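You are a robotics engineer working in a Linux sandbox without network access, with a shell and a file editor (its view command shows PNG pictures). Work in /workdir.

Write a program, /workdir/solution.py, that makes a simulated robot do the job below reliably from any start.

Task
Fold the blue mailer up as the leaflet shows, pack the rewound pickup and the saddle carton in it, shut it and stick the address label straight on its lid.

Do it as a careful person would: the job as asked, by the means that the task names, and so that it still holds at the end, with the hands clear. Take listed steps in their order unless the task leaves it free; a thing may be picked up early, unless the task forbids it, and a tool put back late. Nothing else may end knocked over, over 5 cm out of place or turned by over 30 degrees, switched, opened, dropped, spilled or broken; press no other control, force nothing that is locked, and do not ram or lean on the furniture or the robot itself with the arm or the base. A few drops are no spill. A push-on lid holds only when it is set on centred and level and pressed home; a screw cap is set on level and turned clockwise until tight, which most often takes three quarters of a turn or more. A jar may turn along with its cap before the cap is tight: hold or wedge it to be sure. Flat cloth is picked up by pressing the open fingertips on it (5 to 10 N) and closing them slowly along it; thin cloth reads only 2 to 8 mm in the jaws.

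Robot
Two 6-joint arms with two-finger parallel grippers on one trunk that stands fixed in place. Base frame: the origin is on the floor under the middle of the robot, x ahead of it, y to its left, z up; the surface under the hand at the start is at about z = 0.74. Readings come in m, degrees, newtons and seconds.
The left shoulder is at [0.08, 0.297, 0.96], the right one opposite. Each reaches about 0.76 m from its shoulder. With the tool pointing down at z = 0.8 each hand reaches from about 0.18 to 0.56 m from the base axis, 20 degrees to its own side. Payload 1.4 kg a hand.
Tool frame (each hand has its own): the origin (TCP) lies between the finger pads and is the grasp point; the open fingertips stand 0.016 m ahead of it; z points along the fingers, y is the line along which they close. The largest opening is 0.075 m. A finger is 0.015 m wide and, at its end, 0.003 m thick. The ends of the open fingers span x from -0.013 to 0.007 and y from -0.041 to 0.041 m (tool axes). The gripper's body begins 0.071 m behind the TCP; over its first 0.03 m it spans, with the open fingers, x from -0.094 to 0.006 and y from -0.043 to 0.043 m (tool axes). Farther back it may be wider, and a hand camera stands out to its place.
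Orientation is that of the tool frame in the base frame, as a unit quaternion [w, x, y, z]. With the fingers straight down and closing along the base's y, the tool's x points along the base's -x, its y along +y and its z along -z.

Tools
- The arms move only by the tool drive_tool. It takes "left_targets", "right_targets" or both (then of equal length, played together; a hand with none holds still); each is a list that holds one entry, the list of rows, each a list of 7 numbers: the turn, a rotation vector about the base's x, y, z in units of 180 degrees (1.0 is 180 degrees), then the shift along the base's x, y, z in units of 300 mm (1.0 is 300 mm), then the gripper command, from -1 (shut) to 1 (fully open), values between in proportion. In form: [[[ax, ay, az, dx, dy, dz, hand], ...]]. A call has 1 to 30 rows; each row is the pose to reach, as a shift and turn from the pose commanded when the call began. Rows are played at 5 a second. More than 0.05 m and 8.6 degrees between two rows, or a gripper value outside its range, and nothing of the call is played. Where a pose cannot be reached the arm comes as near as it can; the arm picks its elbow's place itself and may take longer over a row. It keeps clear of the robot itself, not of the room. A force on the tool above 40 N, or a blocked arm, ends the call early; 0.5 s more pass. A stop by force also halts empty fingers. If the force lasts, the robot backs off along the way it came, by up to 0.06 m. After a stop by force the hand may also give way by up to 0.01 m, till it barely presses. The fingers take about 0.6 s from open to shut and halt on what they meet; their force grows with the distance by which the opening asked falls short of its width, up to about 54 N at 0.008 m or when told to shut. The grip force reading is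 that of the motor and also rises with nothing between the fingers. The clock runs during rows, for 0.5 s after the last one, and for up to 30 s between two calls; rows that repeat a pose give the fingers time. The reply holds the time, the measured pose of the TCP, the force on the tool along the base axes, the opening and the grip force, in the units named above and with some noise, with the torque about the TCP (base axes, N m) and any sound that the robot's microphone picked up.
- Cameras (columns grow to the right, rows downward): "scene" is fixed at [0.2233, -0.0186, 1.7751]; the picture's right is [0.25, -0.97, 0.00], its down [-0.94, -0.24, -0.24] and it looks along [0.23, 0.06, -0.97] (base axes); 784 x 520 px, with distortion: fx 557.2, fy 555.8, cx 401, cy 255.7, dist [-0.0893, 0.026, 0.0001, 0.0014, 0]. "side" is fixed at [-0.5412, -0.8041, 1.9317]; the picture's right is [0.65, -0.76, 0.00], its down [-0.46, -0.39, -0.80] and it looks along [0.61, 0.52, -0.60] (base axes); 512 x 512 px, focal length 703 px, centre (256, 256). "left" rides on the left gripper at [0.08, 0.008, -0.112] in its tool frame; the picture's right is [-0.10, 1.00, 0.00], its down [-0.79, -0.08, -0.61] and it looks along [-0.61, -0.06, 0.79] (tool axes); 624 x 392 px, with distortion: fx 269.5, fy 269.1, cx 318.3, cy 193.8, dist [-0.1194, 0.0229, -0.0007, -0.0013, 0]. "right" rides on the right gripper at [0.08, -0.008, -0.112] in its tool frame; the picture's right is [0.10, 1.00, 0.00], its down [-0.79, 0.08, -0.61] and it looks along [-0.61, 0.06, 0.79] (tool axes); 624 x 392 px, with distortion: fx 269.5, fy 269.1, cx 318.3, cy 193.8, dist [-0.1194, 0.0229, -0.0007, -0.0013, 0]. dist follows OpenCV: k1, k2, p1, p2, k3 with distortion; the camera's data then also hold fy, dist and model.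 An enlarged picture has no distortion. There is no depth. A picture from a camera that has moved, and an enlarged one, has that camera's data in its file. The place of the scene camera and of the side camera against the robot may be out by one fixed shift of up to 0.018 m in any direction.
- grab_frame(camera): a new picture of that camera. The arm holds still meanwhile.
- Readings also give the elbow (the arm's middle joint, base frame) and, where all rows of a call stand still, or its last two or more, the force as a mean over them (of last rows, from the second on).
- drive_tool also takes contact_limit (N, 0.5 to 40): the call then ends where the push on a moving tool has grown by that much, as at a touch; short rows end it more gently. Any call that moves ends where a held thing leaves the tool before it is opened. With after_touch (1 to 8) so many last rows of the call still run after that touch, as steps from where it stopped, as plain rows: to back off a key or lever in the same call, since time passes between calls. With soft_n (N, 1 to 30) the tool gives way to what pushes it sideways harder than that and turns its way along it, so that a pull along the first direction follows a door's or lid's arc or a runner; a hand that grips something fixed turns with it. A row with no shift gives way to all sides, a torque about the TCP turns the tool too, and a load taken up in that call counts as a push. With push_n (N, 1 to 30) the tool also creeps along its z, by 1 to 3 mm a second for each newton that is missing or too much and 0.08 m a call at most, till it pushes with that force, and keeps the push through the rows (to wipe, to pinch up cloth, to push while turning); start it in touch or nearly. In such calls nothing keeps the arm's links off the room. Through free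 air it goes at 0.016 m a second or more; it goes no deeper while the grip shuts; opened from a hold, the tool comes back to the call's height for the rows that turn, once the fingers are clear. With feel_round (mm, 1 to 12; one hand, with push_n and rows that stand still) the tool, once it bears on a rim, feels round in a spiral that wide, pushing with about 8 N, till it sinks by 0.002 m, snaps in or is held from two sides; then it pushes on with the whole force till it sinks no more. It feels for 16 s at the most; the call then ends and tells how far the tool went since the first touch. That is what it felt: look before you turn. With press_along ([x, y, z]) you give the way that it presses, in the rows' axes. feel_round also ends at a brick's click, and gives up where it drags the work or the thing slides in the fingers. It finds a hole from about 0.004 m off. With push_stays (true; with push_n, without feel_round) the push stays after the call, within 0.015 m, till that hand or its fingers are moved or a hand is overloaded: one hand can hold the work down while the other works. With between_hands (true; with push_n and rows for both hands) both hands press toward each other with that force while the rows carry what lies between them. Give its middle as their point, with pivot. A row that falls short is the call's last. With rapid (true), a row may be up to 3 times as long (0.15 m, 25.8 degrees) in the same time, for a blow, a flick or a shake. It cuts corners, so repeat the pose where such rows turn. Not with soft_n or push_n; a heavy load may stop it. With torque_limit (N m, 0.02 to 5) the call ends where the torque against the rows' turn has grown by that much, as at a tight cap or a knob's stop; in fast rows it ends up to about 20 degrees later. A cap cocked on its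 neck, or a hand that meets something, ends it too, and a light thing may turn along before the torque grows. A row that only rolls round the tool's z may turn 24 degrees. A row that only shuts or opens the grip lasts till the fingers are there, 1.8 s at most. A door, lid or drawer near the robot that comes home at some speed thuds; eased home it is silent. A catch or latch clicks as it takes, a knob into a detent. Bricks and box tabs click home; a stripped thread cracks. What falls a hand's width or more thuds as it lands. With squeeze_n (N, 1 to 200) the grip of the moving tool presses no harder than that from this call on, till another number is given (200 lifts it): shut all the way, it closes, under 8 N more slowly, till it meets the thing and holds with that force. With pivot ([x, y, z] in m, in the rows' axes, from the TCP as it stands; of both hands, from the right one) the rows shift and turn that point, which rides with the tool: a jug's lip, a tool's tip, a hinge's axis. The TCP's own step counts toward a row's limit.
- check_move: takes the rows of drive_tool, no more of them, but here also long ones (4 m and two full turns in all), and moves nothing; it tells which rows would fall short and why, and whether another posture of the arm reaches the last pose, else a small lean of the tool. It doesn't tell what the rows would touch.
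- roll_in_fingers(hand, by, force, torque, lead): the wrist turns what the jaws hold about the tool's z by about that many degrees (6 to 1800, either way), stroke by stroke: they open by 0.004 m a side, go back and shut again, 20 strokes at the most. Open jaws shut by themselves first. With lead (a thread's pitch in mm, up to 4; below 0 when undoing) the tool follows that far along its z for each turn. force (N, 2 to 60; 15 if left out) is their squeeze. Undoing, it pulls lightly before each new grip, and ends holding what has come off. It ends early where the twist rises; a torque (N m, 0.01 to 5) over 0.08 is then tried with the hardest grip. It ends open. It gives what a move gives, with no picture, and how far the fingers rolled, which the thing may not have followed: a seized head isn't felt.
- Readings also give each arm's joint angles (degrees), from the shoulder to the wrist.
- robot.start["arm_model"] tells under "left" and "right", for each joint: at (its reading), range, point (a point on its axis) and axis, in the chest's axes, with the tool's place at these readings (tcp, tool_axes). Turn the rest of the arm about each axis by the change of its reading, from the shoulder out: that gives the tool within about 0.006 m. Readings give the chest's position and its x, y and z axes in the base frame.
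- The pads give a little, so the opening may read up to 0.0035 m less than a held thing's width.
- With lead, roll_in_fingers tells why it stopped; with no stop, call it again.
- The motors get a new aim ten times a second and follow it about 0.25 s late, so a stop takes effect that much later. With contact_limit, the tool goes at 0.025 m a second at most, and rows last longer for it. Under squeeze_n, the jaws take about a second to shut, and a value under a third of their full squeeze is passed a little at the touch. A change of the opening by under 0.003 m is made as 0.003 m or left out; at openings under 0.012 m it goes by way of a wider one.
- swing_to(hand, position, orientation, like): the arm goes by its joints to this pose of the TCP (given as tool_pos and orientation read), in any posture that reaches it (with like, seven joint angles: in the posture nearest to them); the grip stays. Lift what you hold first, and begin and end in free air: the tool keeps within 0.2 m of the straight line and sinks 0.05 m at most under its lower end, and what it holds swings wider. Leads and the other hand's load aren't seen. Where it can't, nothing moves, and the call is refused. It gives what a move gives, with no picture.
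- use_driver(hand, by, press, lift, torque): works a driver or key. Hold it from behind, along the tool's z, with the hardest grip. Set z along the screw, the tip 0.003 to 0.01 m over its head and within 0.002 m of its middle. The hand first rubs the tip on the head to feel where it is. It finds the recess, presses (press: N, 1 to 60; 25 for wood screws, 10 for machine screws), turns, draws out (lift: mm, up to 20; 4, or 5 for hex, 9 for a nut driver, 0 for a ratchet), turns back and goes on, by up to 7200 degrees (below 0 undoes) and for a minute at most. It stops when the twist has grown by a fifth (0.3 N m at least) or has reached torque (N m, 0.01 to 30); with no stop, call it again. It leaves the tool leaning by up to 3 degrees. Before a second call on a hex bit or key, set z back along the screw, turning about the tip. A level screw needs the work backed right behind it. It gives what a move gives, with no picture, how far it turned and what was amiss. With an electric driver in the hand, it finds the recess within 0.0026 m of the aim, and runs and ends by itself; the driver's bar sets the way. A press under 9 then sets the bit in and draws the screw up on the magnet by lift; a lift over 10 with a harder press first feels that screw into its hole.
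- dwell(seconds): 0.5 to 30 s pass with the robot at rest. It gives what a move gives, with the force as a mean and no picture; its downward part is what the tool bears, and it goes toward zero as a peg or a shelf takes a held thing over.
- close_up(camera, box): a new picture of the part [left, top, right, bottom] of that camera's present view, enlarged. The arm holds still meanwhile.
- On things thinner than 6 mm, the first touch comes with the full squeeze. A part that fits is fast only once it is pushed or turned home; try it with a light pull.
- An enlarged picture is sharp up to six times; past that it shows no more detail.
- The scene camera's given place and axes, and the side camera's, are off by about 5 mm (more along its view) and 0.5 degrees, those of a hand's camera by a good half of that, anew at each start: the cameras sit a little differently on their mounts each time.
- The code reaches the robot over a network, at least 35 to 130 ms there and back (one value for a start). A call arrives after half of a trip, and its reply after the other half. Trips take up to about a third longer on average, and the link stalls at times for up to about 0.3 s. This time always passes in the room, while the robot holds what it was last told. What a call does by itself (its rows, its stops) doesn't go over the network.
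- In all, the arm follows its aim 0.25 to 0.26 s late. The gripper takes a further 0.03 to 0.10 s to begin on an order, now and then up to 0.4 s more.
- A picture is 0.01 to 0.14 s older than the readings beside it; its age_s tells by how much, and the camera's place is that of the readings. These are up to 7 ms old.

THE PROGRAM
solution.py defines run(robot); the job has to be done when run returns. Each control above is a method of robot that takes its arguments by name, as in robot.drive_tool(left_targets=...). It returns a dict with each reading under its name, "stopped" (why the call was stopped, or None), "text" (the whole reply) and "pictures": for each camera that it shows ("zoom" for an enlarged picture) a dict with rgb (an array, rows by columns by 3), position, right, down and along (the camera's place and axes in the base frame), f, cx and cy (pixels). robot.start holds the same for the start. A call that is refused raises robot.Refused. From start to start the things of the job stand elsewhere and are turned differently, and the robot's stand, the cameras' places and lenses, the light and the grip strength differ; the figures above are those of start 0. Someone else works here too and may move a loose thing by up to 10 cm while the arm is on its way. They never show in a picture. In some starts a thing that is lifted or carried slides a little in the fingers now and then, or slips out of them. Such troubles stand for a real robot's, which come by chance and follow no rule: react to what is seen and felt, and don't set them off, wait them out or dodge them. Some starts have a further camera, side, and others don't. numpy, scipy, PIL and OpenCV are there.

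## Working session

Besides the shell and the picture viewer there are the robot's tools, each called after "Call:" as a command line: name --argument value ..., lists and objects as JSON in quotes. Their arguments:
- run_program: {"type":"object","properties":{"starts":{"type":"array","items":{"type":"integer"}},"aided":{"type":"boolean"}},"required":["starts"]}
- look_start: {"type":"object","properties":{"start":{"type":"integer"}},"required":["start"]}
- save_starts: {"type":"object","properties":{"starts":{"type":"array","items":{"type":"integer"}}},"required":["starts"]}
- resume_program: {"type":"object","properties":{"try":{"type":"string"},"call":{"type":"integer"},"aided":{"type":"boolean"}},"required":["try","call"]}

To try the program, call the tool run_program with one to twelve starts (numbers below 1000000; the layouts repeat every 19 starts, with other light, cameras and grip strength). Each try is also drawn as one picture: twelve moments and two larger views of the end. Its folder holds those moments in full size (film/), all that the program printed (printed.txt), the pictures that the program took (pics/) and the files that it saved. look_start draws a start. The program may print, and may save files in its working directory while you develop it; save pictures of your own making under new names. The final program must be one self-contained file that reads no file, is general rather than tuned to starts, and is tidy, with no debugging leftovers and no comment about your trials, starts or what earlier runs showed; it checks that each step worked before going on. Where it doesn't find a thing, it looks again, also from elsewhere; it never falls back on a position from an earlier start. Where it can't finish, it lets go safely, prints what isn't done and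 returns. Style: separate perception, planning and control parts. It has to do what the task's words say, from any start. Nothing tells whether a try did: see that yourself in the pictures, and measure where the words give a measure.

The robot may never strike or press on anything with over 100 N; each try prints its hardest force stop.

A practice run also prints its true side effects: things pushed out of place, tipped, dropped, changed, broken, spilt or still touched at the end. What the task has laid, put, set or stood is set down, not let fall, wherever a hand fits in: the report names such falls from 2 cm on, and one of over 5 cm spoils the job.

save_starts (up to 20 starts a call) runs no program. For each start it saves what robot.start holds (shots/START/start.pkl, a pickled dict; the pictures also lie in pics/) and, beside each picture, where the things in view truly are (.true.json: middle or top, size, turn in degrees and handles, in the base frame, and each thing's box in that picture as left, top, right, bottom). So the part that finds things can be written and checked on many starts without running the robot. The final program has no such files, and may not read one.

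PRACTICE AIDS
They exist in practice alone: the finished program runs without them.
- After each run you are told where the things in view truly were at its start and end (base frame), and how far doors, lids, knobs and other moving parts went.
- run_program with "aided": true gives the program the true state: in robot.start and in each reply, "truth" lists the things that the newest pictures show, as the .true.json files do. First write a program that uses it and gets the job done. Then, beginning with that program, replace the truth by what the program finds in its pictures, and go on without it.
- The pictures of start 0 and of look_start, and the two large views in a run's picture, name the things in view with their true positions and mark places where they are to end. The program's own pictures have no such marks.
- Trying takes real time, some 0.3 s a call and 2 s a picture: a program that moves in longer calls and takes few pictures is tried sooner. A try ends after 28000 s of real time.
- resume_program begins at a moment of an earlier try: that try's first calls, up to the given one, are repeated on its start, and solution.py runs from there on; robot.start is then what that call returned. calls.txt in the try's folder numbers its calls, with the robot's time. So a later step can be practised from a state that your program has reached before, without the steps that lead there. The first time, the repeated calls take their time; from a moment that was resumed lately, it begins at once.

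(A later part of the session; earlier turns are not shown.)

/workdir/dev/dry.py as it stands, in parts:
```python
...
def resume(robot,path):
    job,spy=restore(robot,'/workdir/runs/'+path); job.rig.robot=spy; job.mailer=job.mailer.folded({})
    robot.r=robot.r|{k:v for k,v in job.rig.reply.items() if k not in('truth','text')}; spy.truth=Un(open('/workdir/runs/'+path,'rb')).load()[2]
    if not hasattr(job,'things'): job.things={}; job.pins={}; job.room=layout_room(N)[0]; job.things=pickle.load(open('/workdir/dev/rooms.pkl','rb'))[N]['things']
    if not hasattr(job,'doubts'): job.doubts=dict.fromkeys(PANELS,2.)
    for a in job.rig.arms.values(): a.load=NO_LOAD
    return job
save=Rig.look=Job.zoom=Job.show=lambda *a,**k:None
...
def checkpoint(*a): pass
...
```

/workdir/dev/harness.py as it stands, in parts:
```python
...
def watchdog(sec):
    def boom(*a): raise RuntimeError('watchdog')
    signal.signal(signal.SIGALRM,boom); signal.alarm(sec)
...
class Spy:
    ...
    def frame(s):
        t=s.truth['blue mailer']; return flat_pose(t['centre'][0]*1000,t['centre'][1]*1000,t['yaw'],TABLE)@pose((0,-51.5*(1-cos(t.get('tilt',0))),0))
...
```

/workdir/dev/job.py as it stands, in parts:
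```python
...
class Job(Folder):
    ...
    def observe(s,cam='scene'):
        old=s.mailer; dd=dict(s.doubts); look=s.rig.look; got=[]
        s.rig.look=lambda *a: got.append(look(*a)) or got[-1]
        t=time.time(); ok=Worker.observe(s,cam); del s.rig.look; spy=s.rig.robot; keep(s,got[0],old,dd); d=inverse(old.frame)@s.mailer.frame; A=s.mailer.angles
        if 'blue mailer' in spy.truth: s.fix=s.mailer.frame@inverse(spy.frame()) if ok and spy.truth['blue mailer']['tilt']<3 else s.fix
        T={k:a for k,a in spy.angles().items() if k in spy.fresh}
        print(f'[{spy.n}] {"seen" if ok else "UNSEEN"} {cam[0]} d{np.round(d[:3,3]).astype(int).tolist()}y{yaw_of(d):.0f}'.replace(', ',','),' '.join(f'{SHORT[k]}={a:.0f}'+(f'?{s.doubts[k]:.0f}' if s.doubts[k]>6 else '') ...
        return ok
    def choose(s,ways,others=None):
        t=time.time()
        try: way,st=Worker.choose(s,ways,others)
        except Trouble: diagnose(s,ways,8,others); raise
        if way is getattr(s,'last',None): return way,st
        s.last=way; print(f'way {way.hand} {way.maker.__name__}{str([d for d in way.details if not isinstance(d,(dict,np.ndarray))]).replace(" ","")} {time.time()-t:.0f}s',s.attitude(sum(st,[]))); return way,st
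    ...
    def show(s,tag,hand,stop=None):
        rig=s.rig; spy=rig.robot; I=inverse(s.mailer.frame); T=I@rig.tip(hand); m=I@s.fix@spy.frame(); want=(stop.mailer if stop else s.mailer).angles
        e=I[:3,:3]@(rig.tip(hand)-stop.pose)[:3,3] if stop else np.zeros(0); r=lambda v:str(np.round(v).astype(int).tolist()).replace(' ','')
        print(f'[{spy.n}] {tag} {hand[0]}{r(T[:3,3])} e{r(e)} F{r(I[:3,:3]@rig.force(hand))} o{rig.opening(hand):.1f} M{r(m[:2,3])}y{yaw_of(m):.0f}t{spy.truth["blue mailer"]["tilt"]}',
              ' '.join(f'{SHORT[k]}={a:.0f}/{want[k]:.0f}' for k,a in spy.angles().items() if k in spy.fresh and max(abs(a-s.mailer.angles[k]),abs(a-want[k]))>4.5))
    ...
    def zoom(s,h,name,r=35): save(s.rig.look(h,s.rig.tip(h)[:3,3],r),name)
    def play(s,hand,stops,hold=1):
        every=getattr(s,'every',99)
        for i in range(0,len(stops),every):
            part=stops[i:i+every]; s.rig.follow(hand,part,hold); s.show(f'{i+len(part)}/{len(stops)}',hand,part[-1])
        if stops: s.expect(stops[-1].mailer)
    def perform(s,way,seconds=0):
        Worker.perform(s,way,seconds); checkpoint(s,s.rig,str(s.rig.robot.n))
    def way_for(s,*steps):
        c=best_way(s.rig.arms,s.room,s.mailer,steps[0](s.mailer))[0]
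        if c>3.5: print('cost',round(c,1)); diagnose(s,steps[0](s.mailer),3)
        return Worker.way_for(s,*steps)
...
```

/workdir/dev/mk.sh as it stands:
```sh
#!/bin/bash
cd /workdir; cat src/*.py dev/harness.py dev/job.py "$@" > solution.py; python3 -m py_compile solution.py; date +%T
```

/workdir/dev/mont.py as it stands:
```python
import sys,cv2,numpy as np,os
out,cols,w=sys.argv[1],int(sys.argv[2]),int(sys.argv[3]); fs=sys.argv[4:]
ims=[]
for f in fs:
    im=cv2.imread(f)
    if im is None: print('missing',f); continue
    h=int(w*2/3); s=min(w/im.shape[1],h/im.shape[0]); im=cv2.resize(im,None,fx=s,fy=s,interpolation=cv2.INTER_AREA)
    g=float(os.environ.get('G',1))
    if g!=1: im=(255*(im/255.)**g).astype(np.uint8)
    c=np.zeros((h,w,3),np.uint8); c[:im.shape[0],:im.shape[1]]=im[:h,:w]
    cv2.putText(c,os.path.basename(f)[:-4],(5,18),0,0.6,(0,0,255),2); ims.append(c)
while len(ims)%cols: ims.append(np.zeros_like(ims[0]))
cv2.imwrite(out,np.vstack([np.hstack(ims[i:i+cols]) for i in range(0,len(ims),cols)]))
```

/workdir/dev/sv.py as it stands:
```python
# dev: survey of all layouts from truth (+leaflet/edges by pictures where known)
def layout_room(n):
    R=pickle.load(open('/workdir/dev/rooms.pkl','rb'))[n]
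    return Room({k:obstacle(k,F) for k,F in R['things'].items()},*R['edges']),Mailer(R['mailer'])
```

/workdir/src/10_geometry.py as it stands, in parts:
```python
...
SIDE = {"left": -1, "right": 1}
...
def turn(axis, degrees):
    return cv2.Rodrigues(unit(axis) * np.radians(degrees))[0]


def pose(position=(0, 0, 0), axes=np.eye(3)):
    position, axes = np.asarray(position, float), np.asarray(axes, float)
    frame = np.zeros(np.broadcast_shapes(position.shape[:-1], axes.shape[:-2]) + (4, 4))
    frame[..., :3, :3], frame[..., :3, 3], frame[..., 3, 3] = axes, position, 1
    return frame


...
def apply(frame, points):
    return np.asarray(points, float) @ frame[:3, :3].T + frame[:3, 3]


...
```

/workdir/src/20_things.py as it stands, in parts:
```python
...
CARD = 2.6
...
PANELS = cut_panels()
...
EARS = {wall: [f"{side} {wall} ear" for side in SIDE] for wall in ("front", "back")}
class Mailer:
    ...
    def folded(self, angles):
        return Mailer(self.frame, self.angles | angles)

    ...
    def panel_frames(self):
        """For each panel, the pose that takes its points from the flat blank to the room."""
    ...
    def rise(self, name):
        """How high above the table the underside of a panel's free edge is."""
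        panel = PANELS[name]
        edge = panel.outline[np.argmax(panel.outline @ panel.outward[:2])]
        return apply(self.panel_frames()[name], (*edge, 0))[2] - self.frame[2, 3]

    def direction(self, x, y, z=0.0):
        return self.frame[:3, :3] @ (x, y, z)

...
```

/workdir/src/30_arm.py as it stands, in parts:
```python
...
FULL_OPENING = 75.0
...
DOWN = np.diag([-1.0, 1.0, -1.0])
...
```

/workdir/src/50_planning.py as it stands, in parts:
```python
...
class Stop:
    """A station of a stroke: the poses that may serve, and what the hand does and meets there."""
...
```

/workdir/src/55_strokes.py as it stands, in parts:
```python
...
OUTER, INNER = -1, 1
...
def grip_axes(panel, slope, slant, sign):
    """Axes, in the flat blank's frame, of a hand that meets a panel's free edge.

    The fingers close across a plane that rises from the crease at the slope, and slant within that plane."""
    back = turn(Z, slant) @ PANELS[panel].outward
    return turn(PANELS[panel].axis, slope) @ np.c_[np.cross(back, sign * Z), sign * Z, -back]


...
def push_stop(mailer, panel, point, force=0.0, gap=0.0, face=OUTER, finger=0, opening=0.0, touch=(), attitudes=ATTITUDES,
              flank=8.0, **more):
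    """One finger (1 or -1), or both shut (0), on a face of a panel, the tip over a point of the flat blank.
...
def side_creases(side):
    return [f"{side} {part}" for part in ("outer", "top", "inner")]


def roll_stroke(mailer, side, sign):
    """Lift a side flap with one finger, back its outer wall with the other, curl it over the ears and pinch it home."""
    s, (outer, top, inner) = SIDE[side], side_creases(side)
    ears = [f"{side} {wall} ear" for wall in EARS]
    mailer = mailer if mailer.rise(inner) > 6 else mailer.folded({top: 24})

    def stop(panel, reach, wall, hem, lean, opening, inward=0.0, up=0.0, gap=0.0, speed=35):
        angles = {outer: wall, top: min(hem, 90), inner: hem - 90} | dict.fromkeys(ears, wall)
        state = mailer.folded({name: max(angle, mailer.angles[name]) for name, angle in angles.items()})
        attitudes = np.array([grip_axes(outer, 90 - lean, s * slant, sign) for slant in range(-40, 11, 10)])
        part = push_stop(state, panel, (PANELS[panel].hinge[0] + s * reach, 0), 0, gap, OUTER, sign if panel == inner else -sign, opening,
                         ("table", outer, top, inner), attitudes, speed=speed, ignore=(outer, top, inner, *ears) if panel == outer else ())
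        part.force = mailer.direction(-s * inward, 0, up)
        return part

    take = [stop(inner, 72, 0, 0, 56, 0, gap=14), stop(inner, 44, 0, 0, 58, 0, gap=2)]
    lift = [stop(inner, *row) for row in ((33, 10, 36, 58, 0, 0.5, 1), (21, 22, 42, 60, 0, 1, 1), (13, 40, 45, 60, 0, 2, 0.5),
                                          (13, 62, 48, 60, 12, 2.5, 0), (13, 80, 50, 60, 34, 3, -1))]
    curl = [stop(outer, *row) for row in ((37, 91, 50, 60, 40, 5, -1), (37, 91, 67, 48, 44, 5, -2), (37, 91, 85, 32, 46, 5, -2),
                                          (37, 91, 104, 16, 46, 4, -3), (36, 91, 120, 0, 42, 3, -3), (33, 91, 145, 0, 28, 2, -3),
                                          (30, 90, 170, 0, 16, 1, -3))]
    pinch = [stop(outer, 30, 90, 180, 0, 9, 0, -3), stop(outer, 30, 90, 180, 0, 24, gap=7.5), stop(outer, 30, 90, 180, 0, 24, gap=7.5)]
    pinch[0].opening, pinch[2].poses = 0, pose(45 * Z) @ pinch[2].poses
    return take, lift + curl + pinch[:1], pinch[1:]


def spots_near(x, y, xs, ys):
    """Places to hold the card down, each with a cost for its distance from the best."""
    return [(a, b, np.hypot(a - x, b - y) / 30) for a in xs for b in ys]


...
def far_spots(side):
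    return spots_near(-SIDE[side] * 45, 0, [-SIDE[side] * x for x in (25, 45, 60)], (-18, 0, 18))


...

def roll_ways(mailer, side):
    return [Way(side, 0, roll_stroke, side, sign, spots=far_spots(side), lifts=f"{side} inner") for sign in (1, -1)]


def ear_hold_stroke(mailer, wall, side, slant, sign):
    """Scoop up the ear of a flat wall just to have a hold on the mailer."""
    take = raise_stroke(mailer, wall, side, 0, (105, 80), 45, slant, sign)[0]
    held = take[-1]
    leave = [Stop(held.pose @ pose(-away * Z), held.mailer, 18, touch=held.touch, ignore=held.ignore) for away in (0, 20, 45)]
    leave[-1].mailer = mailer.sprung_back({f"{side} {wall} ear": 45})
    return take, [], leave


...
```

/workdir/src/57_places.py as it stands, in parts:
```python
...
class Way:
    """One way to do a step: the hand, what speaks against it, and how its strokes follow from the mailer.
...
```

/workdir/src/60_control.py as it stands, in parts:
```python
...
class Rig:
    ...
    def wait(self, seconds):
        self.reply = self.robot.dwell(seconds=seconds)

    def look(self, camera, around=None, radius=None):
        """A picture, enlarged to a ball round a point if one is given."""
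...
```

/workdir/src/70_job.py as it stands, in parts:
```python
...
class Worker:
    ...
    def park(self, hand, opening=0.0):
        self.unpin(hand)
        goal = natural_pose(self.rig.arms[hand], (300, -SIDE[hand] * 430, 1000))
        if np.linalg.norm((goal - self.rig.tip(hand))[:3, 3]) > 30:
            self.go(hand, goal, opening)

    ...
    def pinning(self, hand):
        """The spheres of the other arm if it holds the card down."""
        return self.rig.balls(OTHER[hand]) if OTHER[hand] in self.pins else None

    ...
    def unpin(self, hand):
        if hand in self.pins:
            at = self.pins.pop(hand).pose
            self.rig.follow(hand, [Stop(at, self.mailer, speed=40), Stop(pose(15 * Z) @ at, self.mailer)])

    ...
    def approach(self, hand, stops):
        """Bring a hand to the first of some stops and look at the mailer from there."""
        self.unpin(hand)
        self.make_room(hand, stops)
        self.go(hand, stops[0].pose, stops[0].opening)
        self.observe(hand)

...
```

Call:
resume_program --try "050_start3" --call 154 --aided true

```text
start 3: the program ran to its end; ended at 468 s after 20 calls; force stops 0; side effects: ret box is still touched; ret box left inner is still touched; picture: runs/052_start3/film.png
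truly, at the start (base frame, m): blue mailer middle [0.355, -0.138, 0.741], turned -66.0 degrees; rewound pickup middle [0.29, 0.15, 0.748], turned 126.0 degrees; blue mailer inside top [0.358, -0.136, 0.743], turned -66.0 degrees; saddle carton middle [0.476, 0.147, 0.748], turned 41.0 degrees; address label middle [0.341, -0.446, 0.815], turned -94.0 degrees; blue mailer right front ear middle [0.325, -0.263, 0.741], turned to -0.0 degrees (shut 90.0, open 0.0); blue mailer front wall middle [0.282, -0.171, 0.741], turned to 0.0 degrees (shut 90.0, open 0.0); blue mailer right outer wall middle [0.401, -0.24, 0.741], turned to -0.0 degrees (shut 90.0, open 0.0); blue mailer right wall top middle [0.414, -0.27, 0.741], turned to -0.0 degrees (shut 90.0, open 0.0); blue mailer right inner wall middle [0.427, -0.298, 0.741], turned to -0.0 degrees (shut 90.0, open 0.0); label feeder middle [0.383, -0.45, 0.777], turned -94.0 degrees; blue mailer right back ear middle [0.469, -0.198, 0.741], turned to 0.0 degrees (shut 90.0, open 0.0); blue mailer left front ear middle [0.241, -0.077, 0.741], turned to -0.0 degrees (shut 90.0, open 0.0); blue mailer back wall middle [0.428, -0.104, 0.741], turned to -0.0 degrees (shut 90.0, open 0.0); blue mailer left outer wall middle [0.309, -0.035, 0.741], turned to -0.0 degrees (shut 90.0, open 0.0); blue mailer left wall top middle [0.295, -0.006, 0.741], turned to -0.0 degrees (shut 90.0, open 0.0)
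truly, at the end (base frame, m): blue mailer middle [0.365, -0.065, 0.741], turned -90.0 degrees; rewound pickup middle [0.571, 0.193, 0.748], turned 179.0 degrees; blue mailer inside top [0.369, -0.065, 0.743], turned -90.0 degrees; saddle carton middle [0.557, 0.12, 0.748], turned 0.0 degrees; address label middle [0.341, -0.446, 0.815], turned -94.0 degrees; blue mailer left inner wall middle [0.365, 0.004, 0.808], turned to 85.3 degrees (shut 90.0, open 0.0); blue mailer left wall top middle [0.365, 0.032, 0.801], turned to 12.0 degrees (shut 90.0, open 0.0); blue mailer left outer wall middle [0.365, 0.025, 0.77], turned to 76.4 degrees (shut 90.0, open 0.0); blue mailer back wall middle [0.427, -0.065, 0.768], turned to 66.9 degrees (shut 90.0, open 0.0); blue mailer right back ear middle [0.406, -0.147, 0.776], turned to 84.5 degrees (shut 90.0, open 0.0); blue mailer left front ear middle [0.325, 0.017, 0.775], turned to 86.9 degrees (shut 90.0, open 0.0); blue mailer left back ear middle [0.407, 0.018, 0.776], turned to 83.1 degrees (shut 90.0, open 0.0); blue mailer right front ear middle [0.324, -0.145, 0.775], turned to 87.6 degrees (shut 90.0, open 0.0); blue mailer front wall middle [0.303, -0.064, 0.768], turned to 69.1 degrees (shut 90.0, open 0.0); blue mailer right outer wall middle [0.364, -0.177, 0.742], turned to 0.6 degrees (shut 90.0, open 0.0); blue mailer left lid wing middle [0.459, 0.028, 0.841], turned to 0.0 degrees (shut 90.0, open 0.0)
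truly, parts that move: blue mailer right front ear turns from 90 (shut) to 0 (open) degrees: -0 at the start, -0 to 87.7 on the way, 87.6 at the end; blue mailer front wall turns from 90 (shut) to 0 (open) degrees: 0 at the start, 0 to 76.7 on the way, 69.1 at the end; blue mailer right outer wall turns from 90 (shut) to 0 (open) degrees: -0 at the start, -0 to 0.6 on the way, 0.6 at the end; blue mailer right wall top turns from 90 (shut) to 0 (open) degrees: -0 at the start, -0 to 0.5 on the way, 0.5 at the end; blue mailer right inner wall turns from 90 (shut) to 0 (open) degrees: -0 at the start, -0 to -0 on the way, -0 at the end; blue mailer right back ear turns from 90 (shut) to 0 (open) degrees: 0 at the start, 0 to 84.6 on the way, 84.5 at the end; blue mailer left front ear turns from 90 (shut) to 0 (open) degrees: -0 at the start, -0 to 129.8 on the way, 86.9 at the end; blue mailer back wall turns from 90 (shut) to 0 (open) degrees: -0 at the start, -0 to 69.3 on the way, 66.9 at the end
way left roll_stroke['left',-1] 0s 57@-168c-82 59@-168c-81 61@-168c-81 51@-154c-75 37@-146c-79 20@-90c-90
[157] pin 36@-50c-96  r[32,9,1] e[7,-9,-6] F[1,-3,22] o0.0 M[0,0]y-0t0 
[159] seen l d[-1,0,0]y-0 front=77 back=68 lfe=84 lbe=73 lo=4!0 lt=23 rfe=84 rbe=82
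[160] 2/2 l[-193,2,18] e[-2,2,3] F[-1,0,2] o0.0 M[0,0]y-0t0 
[161] 2/10 l[-154,0,47] e[-2,0,1] F[-2,1,-1] o0.0 M[0,0]y-0t0 lo=13/22 lt=52/42 li=8/0
[162] 4/10 l[-107,-2,69] e[2,-2,2] F[-2,0,-1] o12.2 M[0,0]y-0t0 lo=63/62 lt=44/48 li=5/0
[163] 6/10 l[-71,-2,62] e[3,-2,6] F[-4,-1,2] o40.0 M[0,0]y-0t0 lfe=105/91 lo=94/91 lt=38/50 lbe=100/91
[164] 8/10 l[-58,-2,54] e[6,-2,4] F[-4,-1,1] o46.1 M[0,0]y-0t0 lfe=130/91 lo=98/91 lt=65/85 lbe=116/91 li=13/0
[165] 10/10 l[-54,-2,47] e[9,-2,9] F[-6,-2,5] o43.6 M[0,0]y-0t0 lfe=126/91 lo=98/91 lt=56/90 lbe=117/91 li=52/30
CK curl 165
[166] 1/3 l[-58,-1,47] e[12,-1,13] F[-1,1,9] o34.2 M[0,0]y-0t0 front=70/77 lfe=117/91 lo=98/91 lt=1/90 lbe=112/91 li=113/55
[167] 2/3 l[-62,0,48] e[15,0,16] F[-3,-2,9] o31.0 M[0,0]y-0t0 front=70/77 lfe=111/90 lo=97/90 lt=-15/90 lbe=107/90 li=131/80
[168] 3/3 l[-65,1,48] e[15,1,16] F[1,0,10] o29.2 M[0,0]y-0t0 front=70/77 lfe=109/90 lo=96/90 lt=-12/90 lbe=105/90 li=131/90
[169] wait l[-75,0,47] e[] F[0,0,11] o14.4 M[0,0]y-0t0 front=69/77 lt=29/90 li=125/90
48.3
[172] 1/2 l[-72,2,44] e[8,2,13] F[-3,-4,3] o24.5 M[0,0]y-0t0 front=69/77 lt=26/90 li=117/90
[173] 2/2 l[-80,-2,73] e[0,-2,-4] F[-1,1,-1] o23.8 M[0,1]y-0t0 front=69/77 lo=76/90 lt=12/90 lbe=83/90 li=85/90
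[174] seen l d[4,-1,2]y-0 front=69 back=67 lfe=83?10 lbe=66?9!83 lo=72 lt=97?8!12 li=91?8!85 rfe=86 rbe=82
```

```bash
cd /workdir
python3 - <<'EOF'
p='src/55_strokes.py'; s=open(p).read()
old=s[s.index('def roll_stroke('):s.index('def spots_near(')]
new='''def flap_stop(mailer, side, sign, part, reach, wall, hem, lean, opening=0.0, inward=0.0, up=0.0, gap=0.0, speed=35):
    """The inner finger on a side flap's inner wall, or the outer finger on its outer wall; the fingers close across the creases."""
    s, (outer, top, inner), panel = SIDE[side], side_creases(side), f"{side} {part}"
    ears = [f"{side} {wall} ear" for wall in EARS]
    angles = {outer: wall, top: min(hem, 90), inner: hem - 90} | dict.fromkeys(ears, wall)
    state = mailer.folded({name: max(angle, mailer.angles[name]) for name, angle in angles.items()})
    attitudes = np.array([grip_axes(outer, 90 - lean, s * slant, sign) for slant in range(-40, 11, 10)])
    stop = push_stop(state, panel, (PANELS[panel].hinge[0] + s * reach, 0), 0, gap, OUTER, sign if panel == inner else -sign, opening,
                     ("table", outer, top, inner), attitudes, speed=speed, ignore=(outer, top, inner, *ears) if panel == outer else ())
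    stop.force = mailer.direction(-s * inward, 0, up)
    return stop


def stand_stroke(mailer, side, sign):
    """Get a finger under a side flap and lift it, close to its creases, until its outer wall stands."""
    outer, top, inner = side_creases(side)
    stop = functools.partial(flap_stop, mailer if mailer.rise(inner) > 6 else mailer.folded({top: 24}), side, sign, "inner")
    take = [stop(72, 0, 0, 56, gap=14), stop(44, 0, 0, 58, gap=2)]
    there = [stop(*row) for row in ((33, 10, 36, 58, 0, 0.5, 1), (21, 22, 42, 60, 0, 1, 1), (13, 40, 45, 60, 0, 2, 0.5),
                                    (13, 62, 48, 60, 0, 2, 0), (13, 78, 50, 60, 0, 2, -0.5), (13, 90, 52, 60, 0, 2, -1))]
    return take, there, [stop(13, 70, 40, 60, speed=60), stop(13, 48, 30, 60, gap=12, speed=60)]


def roll_stroke(mailer, side, sign):
    """Back a side flap's outer wall with one finger, curl the flap over the ears with the other, and pinch it home."""
    stop = functools.partial(flap_stop, mailer, side, sign)
    take = [stop("inner", 13, 0, 0, 60, gap=12), stop("inner", 13, 0, 0, 60)]
    lift = [stop("inner", 13, 64, 42, 60, 12, 1.5, -0.5), stop("inner", 13, 80, 48, 60, 34, 2, -1)]
    curl = [stop("outer", *row) for row in ((37, 90, 50, 60, 40, 2.5, -1), (37, 90, 67, 48, 44, 2.5, -2), (37, 90, 85, 32, 46, 2.5, -2),
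                                            (37, 90, 104, 16, 46, 2, -3), (36, 90, 120, 0, 42, 1, -3), (33, 90, 145, 0, 28, 0, -3),
                                            (30, 90, 170, 0, 16, 0, -3))]
    pinch = [stop("outer", 30, 90, 180, 0, 9, 0, -3)] + [stop("outer", 30, 90, 180, 0, 24, gap=7.5) for _ in range(2)]
    pinch[0].opening, pinch[2].poses = 0, pose(45 * Z) @ pinch[2].poses
    return take, lift + curl + pinch[:1], pinch[1:]


def brace_stroke(mailer, side, lean, swing):
    """Lay the slanting edges of the open fingers on both ears of one side and press them down, which stands the walls upright."""
    s = SIDE[side]
    axes = mailer.frame[:3, :3] @ turn(Z, swing) @ turn(Y, s * lean) @ turn(Z, 90 - 90 * s) @ DOWN

    def stop(share, force, up=0.0, speed=30):
        state = mailer.folded({wall: mailer.angles[wall] + share * (91 - mailer.angles[wall]) for wall in EARS})
        front, back = (apply(state.panel_frames()[f"{side} {wall} ear"], (s * 116, w * 98.3, CARD / 2)) for wall, w in zip(EARS, (-1, 1)))
        opening = np.clip((back - front) @ mailer.direction(0, 1) - 8, 0, FULL_OPENING)
        return Stop(pose((front + back) / 2 + up * Z + axes @ (15, 0, 9), axes), state, opening, -force * Z,
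                    ignore=[f"{side} {wall} ear" for wall in EARS], speed=speed)

    return [stop(0, 0, 18), stop(0, 3)], [stop(0, 7), stop(0.5, 9), stop(1, 12)], [stop(1, 0, 4), stop(1, 0, 25, 60)]


'''
s=s.replace(old,new)
old=s[s.index('def roll_ways('):s.index('def ear_hold_stroke(')]
new='''def stand_ways(mailer, side):
    return [Way(side, 0, stand_stroke, side, sign, spots=far_spots(side), lifts=f"{side} inner") for sign in (1, -1)]


def roll_ways(mailer, side):
    return [Way(side, 0, roll_stroke, side, sign) for sign in (1, -1)]


def brace_ways(mailer, side):
    return [Way(side, abs(lean - 42) / 8 + abs(swing) / 15, brace_stroke, side, lean, swing) for lean in (42, 34) for swing in (0, 15, -15, 28, -28)]


'''
s=s.replace(old,new)
open(p,'w').write(s)
EOF
cat > dev/e27.py <<'EOF'
def run(robot):
    watchdog(900)
    j=resume(robot,'050_start3/ck_154.pkl'); rig=j.rig; spy=rig.robot; j.every=99
    j.mailer=j.mailer.folded({'left outer':0,'left top':26,'left inner':0})
    j.perform(j.way_for(functools.partial(stand_ways, side='left')),4)
    j.park('left'); j.unpin('right')
    way,st=j.choose(brace_ways(j.mailer,'right'))
    j.approach('right',sum(st,[])); take,there,back=j.choose([way])[1]
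    j.every=1; j.play('right',take); j.play('right',there,3); j.zoom('right','a',60); j.observe('right'); j.pins['right']=there[-1]; checkpoint(j,rig,'brace')
    way,st=j.choose(roll_ways(j.mailer,'left'),j.pinning('left'))
    j.approach('left',sum(st,[])); take,there,back2=j.choose([way],j.pinning('left'))[1]
    j.every=2; j.play('left',take); j.play('left',there[:6]); j.every=1; j.play('left',there[6:],3)
    rig.wait(2); j.show('wait','left'); print(rig.reply['left_grasp_force']); j.zoom('left','b',50); save(rig.look('right'),'c')
    j.play('left',back2); j.play('right',back); j.observe('left')
EOF
dev/mk.sh dev/e27.py; python3 dev/dry.py 3
```

```text
00:01:00
way left stand_stroke['left',-1] 0s 57@-168c-82 59@-168c-81 61@-168c-81
way right brace_stroke['right',42,0] 0s 42@-0c-180
way left roll_stroke['left',-1] 0s 64@-146c-63 59@-132c-58 49@-122c-66 43@-108c-77 40@-90c-90
0.0
sim s 49.8
```

Call:
resume_program --try "050_start3" --call 154 --aided true

```text
start 3: the program ran to its end; ended at 506 s after 39 calls; force stops 0; side effects: ret box left inner is still touched; picture: runs/053_start3/film.png
truly, at the start (base frame, m): blue mailer middle [0.355, -0.138, 0.741], turned -66.0 degrees; rewound pickup middle [0.29, 0.15, 0.748], turned 126.0 degrees; blue mailer inside top [0.358, -0.136, 0.743], turned -66.0 degrees; saddle carton middle [0.476, 0.147, 0.748], turned 41.0 degrees; address label middle [0.341, -0.446, 0.815], turned -94.0 degrees; blue mailer right front ear middle [0.325, -0.263, 0.741], turned to -0.0 degrees (shut 90.0, open 0.0); blue mailer front wall middle [0.282, -0.171, 0.741], turned to 0.0 degrees (shut 90.0, open 0.0); blue mailer right outer wall middle [0.401, -0.24, 0.741], turned to -0.0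 degrees (shut 90.0, open 0.0); blue mailer right wall top middle [0.414, -0.27, 0.741], turned to -0.0 degrees (shut 90.0, open 0.0); blue mailer right inner wall middle [0.427, -0.298, 0.741], turned to -0.0 degrees (shut 90.0, open 0.0); label feeder middle [0.383, -0.45, 0.777], turned -94.0 degrees; blue mailer right back ear middle [0.469, -0.198, 0.741], turned to 0.0 degrees (shut 90.0, open 0.0); blue mailer left front ear middle [0.241, -0.077, 0.741], turned to -0.0 degrees (shut 90.0, open 0.0); blue mailer back wall middle [0.428, -0.104, 0.741], turned to -0.0 degrees (shut 90.0, open 0.0); blue mailer left outer wall middle [0.309, -0.035, 0.741], turned to -0.0 degrees (shut 90.0, open 0.0); blue mailer left wall top middle [0.295, -0.006, 0.741], turned to -0.0 degrees (shut 90.0, open 0.0)
truly, at the end (base frame, m): blue mailer middle [0.364, -0.069, 0.741], turned -91.0 degrees; rewound pickup middle [0.571, 0.193, 0.748], turned 179.0 degrees; blue mailer inside top [0.368, -0.069, 0.743], turned -91.0 degrees; saddle carton middle [0.557, 0.12, 0.748], turned 0.0 degrees; address label middle [0.341, -0.446, 0.815], turned -94.0 degrees; blue mailer left inner wall middle [0.365, 0.021, 0.799], turned to 62.6 degrees (shut 90.0, open 0.0); blue mailer left wall top middle [0.365, 0.05, 0.79], turned to 54.6 degrees (shut 90.0, open 0.0); blue mailer left front ear middle [0.332, 0.012, 0.772], turned to 86.9 degrees (shut 90.0, open 0.0); blue mailer right front ear middle [0.331, -0.15, 0.772], turned to 87.7 degrees (shut 90.0, open 0.0); blue mailer left outer wall middle [0.365, 0.032, 0.764], turned to 51.0 degrees (shut 90.0, open 0.0); blue mailer right back ear middle [0.397, -0.151, 0.772], turned to 85.2 degrees (shut 90.0, open 0.0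); blue mailer left back ear middle [0.399, 0.014, 0.772], turned to 79.8 degrees (shut 90.0, open 0.0); blue mailer right lid wing middle [0.431, -0.163, 0.849], turned to 0.0 degrees (shut 90.0, open 0.0); blue mailer left lid wing middle [0.433, 0.023, 0.849], turned to 0.0 degrees (shut 90.0, open 0.0); blue mailer right outer wall middle [0.363, -0.182, 0.742], turned to 0.7 degrees (shut 90.0, open 0.0); blue mailer lid middle [0.432, -0.07, 0.848], turned to -0.8 degrees (shut 90.0, open 0.0)
truly, parts that move: blue mailer right front ear turns from 90 (shut) to 0 (open) degrees: -0 at the start, -0 to 95.9 on the way, 87.7 at the end; blue mailer front wall turns from 90 (shut) to 0 (open) degrees: 0 at the start, 0 to 86.1 on the way, 86.1 at the end; blue mailer right outer wall turns from 90 (shut) to 0 (open) degrees: -0 at the start, -0 to 0.7 on the way, 0.7 at the end; blue mailer right wall top turns from 90 (shut) to 0 (open) degrees: -0 at the start, -0 to 0.5 on the way, 0.4 at the end; blue mailer right inner wall turns from 90 (shut) to 0 (open) degrees: -0 at the start, -0 to -0 on the way, -0 at the end; blue mailer right back ear turns from 90 (shut) to 0 (open) degrees: 0 at the start, 0 to 93.6 on the way, 85.2 at the end; blue mailer left front ear turns from 90 (shut) to 0 (open) degrees: -0 at the start, -0 to 98.1 on the way, 86.9 at the end; blue mailer back wall turns from 90 (shut) to 0 (open) degrees: -0 at the start, -0 to 85 on the way, 85 at the end
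] e[1,2,1] F[1,-4,2] o0.0 M[0,0]y0t0 lo=50/48 lt=28/30 lbe=75/73
[164] seen l d[1,-1,0]y-1 front=76 back=68 lfe=88?9 lbe=73?12 lo=50 lt=30 li=-3!2 rfe=84 rbe=81
CK 164 164
way right brace_stroke['right',42,0] 0s 42@0c180
[168] seen r d[2,-4,2]y0 front=78 back=68 lfe=88?9 lbe=72?12 lo=50 lt=30 rfe=84 rbe=81
[169] 1/2 r[69,6,74] e[1,1,-3] F[-1,1,0] o56.5 M[0,0]y0t0 
[170] 2/2 r[69,3,59] e[2,-2,-1] F[0,-2,4] o56.2 M[0,0]y0t0 rbe=87/81
[171] 1/3 r[69,0,57] e[1,-5,-3] F[1,-1,4] o56.2 M[0,0]y0t0 rbe=88/81 back=73/68
[172] 2/3 r[70,1,52] e[3,-1,-4] F[-1,-2,10] o37.4 M[0,0]y0t0 rfe=89/84 front=80/84 rbe=87/81 back=80/79
[173] 3/3 r[71,1,47] e[4,1,-3] F[1,1,12] o21.6 M[0,0]y0t0 rfe=89/84 front=85/91 rbe=86/81 back=85/91
[175] seen r d[-2,0,-2]y-0 front=87 back=84 lfe=88?9 lbe=72?12 lo=50 lt=30 rfe=84!89 rbe=81!86
CK brace 175
way left roll_stroke['left',-1] 0s 64@-146c-63 55@-142c-67 43@-133c-73 34@-116c-81 30@-90c-90
[177] seen l d[2,5,0]y0 front=84 back=84 lfe=87 lbe=103!81 lo=45 lt=30 rfe=84!89 rbe=82!87
[178] 2/2 l[-136,-5,57] e[-2,-5,-2] F[0,-1,-3] o0.0 M[0,0]y-0t0 rfe=89/84 lbe=81/103
[179] 2/6 l[-91,-3,62] e[2,-3,0] F[-2,0,2] o33.5 M[0,0]y-0t0 rfe=89/84 lo=88/80 lt=30/48 lbe=89/103
[180] 4/6 l[-72,0,54] e[-1,0,-1] F[-1,-1,1] o44.3 M[0,0]y-0t0 rfe=90/84 rbe=87/82 lo=90/90 lt=69/67 lbe=90/103 li=9/-2
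[181] 6/6 l[-63,-1,45] e[0,-1,1] F[-4,-1,2] o44.6 M[0,0]y-0t0 rfe=90/84 rbe=88/82 lo=90/90 lt=96/90 lbe=90/103 li=15/14
[182] 1/4 l[-63,-1,38] e[1,-1,1] F[-3,-1,3] o41.8 M[0,0]y-0t0 rfe=90/84 rbe=88/82 lt=96/90 lbe=90/103 li=32/30
[183] 2/4 l[-70,0,33] e[1,0,-2] F[1,1,2] o28.1 M[2,0]y-0t0 rfe=92/84 rbe=90/82 lt=97/90 lbe=90/103 li=53/55
[184] 3/4 l[-74,0,32] e[2,0,1] F[0,-1,4] o18.0 M[3,0]y-0t0 rfe=93/84 rbe=91/82 lt=85/90 lbe=90/103 li=79/80
[185] 4/4 l[-77,1,32] e[3,1,1] F[2,2,4] o8.3 M[4,1]y-1t0 rfe=96/84 rbe=93/82 lt=69/90 lbe=90/103 li=111/90
[186] wait l[-77,1,32] e[] F[1,1,3] o8.3 M[4,1]y-1t0 rfe=96/84 rbe=93/82 lt=69/90 lbe=90/103 li=111/90
51.7
[189] 1/2 l[-74,1,33] e[6,1,2] F[0,-1,0] o24.5 M[4,1]y-1t0 rfe=96/84 rbe=94/82 lt=70/90 lbe=89/103
[190] 2/2 l[-81,-4,71] e[-1,-4,-5] F[0,0,-2] o24.5 M[4,0]y-0t0 rfe=96/84 rbe=94/82 lo=52/90 lt=55/90 lbe=83/103 li=62/90
[191] 1/2 r[67,-5,53] e[0,0,-3] F[1,-1,-1] o22.3 M[4,0]y-1t0 lo=51/50 lt=55/30 lbe=80/72 li=63/-3
[192] 2/2 r[67,-5,73] e[0,0,-5] F[0,0,-1] o22.3 M[4,0]y-1t0 lo=51/50 lt=55/30 lbe=80/72 li=63/-3
[193] seen l d[4,4,3]y0 front=81 back=81 lfe=86 lbe=8?8!80 lo=51 lt=101?7!55 li=12?8!63 rfe=90 rbe=89!85
```

```bash
cd /workdir && python3 - <<'EOF'
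p='src/55_strokes.py'; s=open(p).read()
old=s[s.index('    curl = [stop("outer", *row)'):s.index('def brace_stroke(')]
new='''    curl = [stop("outer", *row) for row in ((37, 90, 50, 60, 40, 2.5, -1), (37, 90, 67, 48, 44, 2.5, -2), (37, 90, 85, 32, 46, 2.5, -2),
                                            (37, 90, 104, 16, 46, 2, -3), (35, 90, 122, 0, 42, 0, -3), (28, 90, 145, 0, 31, -1, -3),
                                            (21, 90, 165, 0, 20, -1, -3), (16, 90, 178, 0, 12, -1, -3))]
    pinch = [stop("outer", 12, 90, 180, 0, 9, 0, -3), stop("outer", 8, 90, 180, 0, 9, 0, -8)] + [stop("outer", up, 90, 180, 0, 24, gap=7.5) for up in (12, 30, 30)]
    pinch[0].opening, pinch[1].opening, pinch[4].poses = 7, 6, pose(45 * Z) @ pinch[4].poses
    return take, lift + curl + pinch[:2], pinch[2:]


'''
s=s.replace(old,new)
open(p,'w').write(s)
EOF
cat > dev/e28.py <<'EOF'
def run(robot):
    watchdog(900)
    j=resume(robot,'053_start3/ck_brace.pkl'); rig=j.rig; spy=rig.robot; j.every=99
    way,st=j.choose(roll_ways(j.mailer,'left'),j.pinning('left'))
    j.approach('left',sum(st,[])); j.mailer=j.mailer.folded({'left back ear':81}); take,there,back2=j.choose([way],j.pinning('left'))[1]
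    j.play('left',take); j.play('left',there[:6]); j.every=1; j.play('left',there[6:],3)
    rig.wait(2); j.show('wait','left'); print(rig.reply['left_grasp_force'],spy.angles()); j.zoom('left','b',50); save(rig.look('right'),'c')
    j.every=99; j.play('left',back2); j.observe('left')
EOF
dev/mk.sh dev/e28.py; python3 dev/dry.py 3
```

```text
00:02:58
way left roll_stroke['left',-1] 0s 64@-146c-63 55@-142c-67 43@-133c-73 34@-116c-81 30@-90c-90
42.5 {'right front ear': 89.0, 'front': 85.2, 'right outer': 0.6, 'right top': 0.5, 'right inner': -0.0, 'right back ear': 86.5, 'left front ear': 86.9, 'back': 85.0, 'left outer': 50.5, 'left top': 27.5, 'left back ear': 74.7, 'lid': -0.9, 'left wing': 0.0, 'right wing': 0.0, 'left inner': 1.5, 'tuck': 0.1}
sim s 20.2
```

Call:
resume_program --try "053_start3" --call 175 --aided true

```text
start 3: the program ran to its end; ended at 505 s after 15 calls; force stops 0; side effects: ret box right back ear is still touched; picture: runs/054_start3/film.png
truly, at the start (base frame, m): blue mailer middle [0.355, -0.138, 0.741], turned -66.0 degrees; rewound pickup middle [0.29, 0.15, 0.748], turned 126.0 degrees; blue mailer inside top [0.358, -0.136, 0.743], turned -66.0 degrees; saddle carton middle [0.476, 0.147, 0.748], turned 41.0 degrees; address label middle [0.341, -0.446, 0.815], turned -94.0 degrees; blue mailer right front ear middle [0.325, -0.263, 0.741], turned to -0.0 degrees (shut 90.0, open 0.0); blue mailer front wall middle [0.282, -0.171, 0.741], turned to 0.0 degrees (shut 90.0, open 0.0); blue mailer right outer wall middle [0.401, -0.24, 0.741], turned to -0.0 degrees (shut 90.0, open 0.0); blue mailer right wall top middle [0.414, -0.27, 0.741], turned to -0.0 degrees (shut 90.0, open 0.0);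 blue mailer right inner wall middle [0.427, -0.298, 0.741], turned to -0.0 degrees (shut 90.0, open 0.0); label feeder middle [0.383, -0.45, 0.777], turned -94.0 degrees; blue mailer right back ear middle [0.469, -0.198, 0.741], turned to 0.0 degrees (shut 90.0, open 0.0); blue mailer left front ear middle [0.241, -0.077, 0.741], turned to -0.0 degrees (shut 90.0, open 0.0); blue mailer back wall middle [0.428, -0.104, 0.741], turned to -0.0 degrees (shut 90.0, open 0.0); blue mailer left outer wall middle [0.309, -0.035, 0.741], turned to -0.0 degrees (shut 90.0, open 0.0); blue mailer left wall top middle [0.295, -0.006, 0.741], turned to -0.0 degrees (shut 90.0, open 0.0)
truly, at the end (base frame, m): blue mailer middle [0.363, -0.062, 0.741], turned -90.0 degrees; rewound pickup middle [0.571, 0.193, 0.748], turned 179.0 degrees; blue mailer inside top [0.367, -0.062, 0.743], turned -90.0 degrees; saddle carton middle [0.557, 0.12, 0.748], turned 0.0 degrees; address label middle [0.341, -0.446, 0.815], turned -94.0 degrees; blue mailer left wall top middle [0.363, 0.018, 0.801], turned to 70.1 degrees (shut 90.0, open 0.0); blue mailer right back ear middle [0.395, -0.146, 0.771], turned to 80.4 degrees (shut 90.0, open 0.0); blue mailer right front ear middle [0.33, -0.143, 0.772], turned to 86.6 degrees (shut 90.0, open 0.0); blue mailer left inner wall middle [0.363, 0.014, 0.774], turned to 106.4 degrees (shut 90.0, open 0.0); blue mailer left outer wall middle [0.363, 0.022, 0.771], turned to 89.6 degrees (shut 90.0, open 0.0); blue mailer left front ear middle [0.331, 0.018, 0.772], turned to 89.4 degrees (shut 90.0, open 0.0); blue mailer left back ear middle [0.395, 0.018, 0.771], turned to 89.4 degrees (shut 90.0, open 0.0); blue mailer right outer wall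 middle [0.363, -0.174, 0.742], turned to 0.5 degrees (shut 90.0, open 0.0); blue mailer left lid wing middle [0.427, 0.031, 0.849], turned to 0.0 degrees (shut 90.0, open 0.0); blue mailer right lid wing middle [0.426, -0.155, 0.849], turned to 0.0 degrees (shut 90.0, open 0.0); blue mailer right wall top middle [0.363, -0.207, 0.742], turned to 0.4 degrees (shut 90.0, open 0.0)
truly, parts that move: blue mailer right front ear turns from 90 (shut) to 0 (open) degrees: -0 at the start, -0 to 89.5 on the way, 86.6 at the end; blue mailer front wall turns from 90 (shut) to 0 (open) degrees: 0 at the start, 0 to 85.4 on the way, 83.1 at the end; blue mailer right outer wall turns from 90 (shut) to 0 (open) degrees: -0 at the start, -0 to 0.7 on the way, 0.5 at the end; blue mailer right wall top turns from 90 (shut) to 0 (open) degrees: -0 at the start, -0 to 0.5 on the way, 0.4 at the end; blue mailer right inner wall turns from 90 (shut) to 0 (open) degrees: -0 at the start, -0 to -0 on the way, -0 at the end; blue mailer right back ear turns from 90 (shut) to 0 (open) degrees: 0 at the start, 0 to 87.7 on the way, 80.4 at the end; blue mailer left front ear turns from 90 (shut) to 0 (open) degrees: -0 at the start, -0 to 98.1 on the way, 89.4 at the end; blue mailer back wall turns from 90 (shut) to 0 (open) degrees: -0 at the start, -0 to 85 on the way, 85 at the end
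way left roll_stroke['left',-1] 0s 64@-146c-63 55@-142c-67 43@-133c-73 34@-116c-81 30@-90c-90
[177] seen l d[2,5,0]y0 front=84 back=84 lfe=87 lbe=104!81 lo=45 lt=30 rfe=84!89 rbe=82!87
[178] 2/2 l[-135,-3,59] e[-1,-3,-1] F[-1,1,3] o0.0 M[0,0]y-0t0 rfe=89/84
[179] 6/6 l[-63,-2,45] e[0,-2,0] F[-3,-2,2] o45.4 M[0,0]y-0t0 rfe=89/84 rbe=87/82 lo=90/90 lt=96/90 lbe=90/90 li=15/14
[180] 1/6 l[-64,-1,37] e[0,-1,1] F[-3,0,3] o41.4 M[0,0]y-0t0 rfe=89/84 rbe=87/82 lt=96/90 li=34/32
[181] 2/6 l[-71,0,29] e[-2,0,-1] F[0,0,4] o30.6 M[0,0]y-0t0 rfe=90/84 rbe=87/82 lt=96/90 li=53/55
  !![182] stopped in row 5 (left hand): the held thing left the tool; the commanded pose is now the measured one ['stopped in row 5 (left hand): the held thing left the tool; the commanded pose is now the measured one']
[182] 3/6 l[-77,-1,21] e[-2,-1,-1] F[1,0,0] o20.2 M[0,1]y-1t0 lt=77/90 li=90/75
  !![183] stopped in row 5 (left hand): the held thing left the tool; the commanded pose is now the measured one ['stopped in row 5 (left hand): the held thing left the tool; the commanded pose is now the measured one']
[183] 4/6 l[-78,0,20] e[0,0,3] F[-1,-1,0] o11.2 M[2,1]y-1t0 lt=70/90 li=107/88
[184] 5/6 l[-79,0,20] e[1,0,6] F[2,0,9] o8.6 M[3,1]y-1t0 lt=69/90 li=111/90
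[185] 6/6 l[-79,-1,19] e[1,-1,9] F[0,0,15] o8.6 M[3,1]y-1t0 lt=69/90 li=111/90
[186] wait l[-79,-1,19] e[] F[0,-1,14] o8.6 M[3,1]y-1t0 lt=69/90 li=111/90
36.6 {'right front ear': 87.6, 'front': 83.1, 'right outer': 0.7, 'right top': 0.4, 'right inner': -0.0, 'right back ear': 85.1, 'left front ear': 89.5, 'back': 85.0, 'left outer': 90.0, 'left top': 68.8, 'left back ear': 89.5, 'lid': -0.9, 'left wing': 0.0, 'right wing': 0.0, 'left inner': 111.3, 'tuck': 0.1}
[189] 3/3 l[-80,-2,72] e[0,-2,-5] F[0,0,-1] o23.8 M[-3,-1]y-0t0 lt=70/90 li=106/90
[190] seen l d[-1,-3,3]y1 front=83 back=82 lfe=90 lbe=83!89 lo=86 lt=88?11!70 li=90?12!106 rfe=89 rbe=86!80
```

```bash
cd /workdir && ls runs/054_start3 runs/054_start3/pics; tail -22 runs/054_start3/calls.txt | cut -c1-200; G=0.7 python3 dev/mont.py /tmp/m.png 2 620 runs/054_start3/b.jpg runs/054_start3/c.jpg $(ls runs/054_start3/pics/*left.png | tail -1) $(ls runs/054_start3/film/*.png | tail -1)
```

```text
runs/054_start3:
b.jpg
c.jpg
calls.txt
film
film.png
pics
printed.txt
solution.py
views

runs/054_start3/pics:
220_right.json
220_right.png
222_left.json
222_left.png
233_zoom.json
233_zoom.png
234_right.json
234_right.png
236_left.json
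236_left.png
169 468.9 s drive_tool
170 470.7 s drive_tool
171 472.4 s drive_tool
172 474.2 s drive_tool
173 475.9 s drive_tool
174 476.0 s close_up
175 476.0 s grab_frame
176 480.3 s drive_tool
177 480.3 s grab_frame
178 482.1 s drive_tool
179 486.9 s drive_tool
180 489.0 s drive_tool
181 490.8 s drive_tool
182 493.3 s drive_tool
183 495.1 s drive_tool
184 496.9 s drive_tool
185 498.8 s drive_tool
186 501.3 s dwell
187 501.4 s close_up
188 501.4 s grab_frame
189 505.2 s drive_tool
190 505.2 s grab_frame
```

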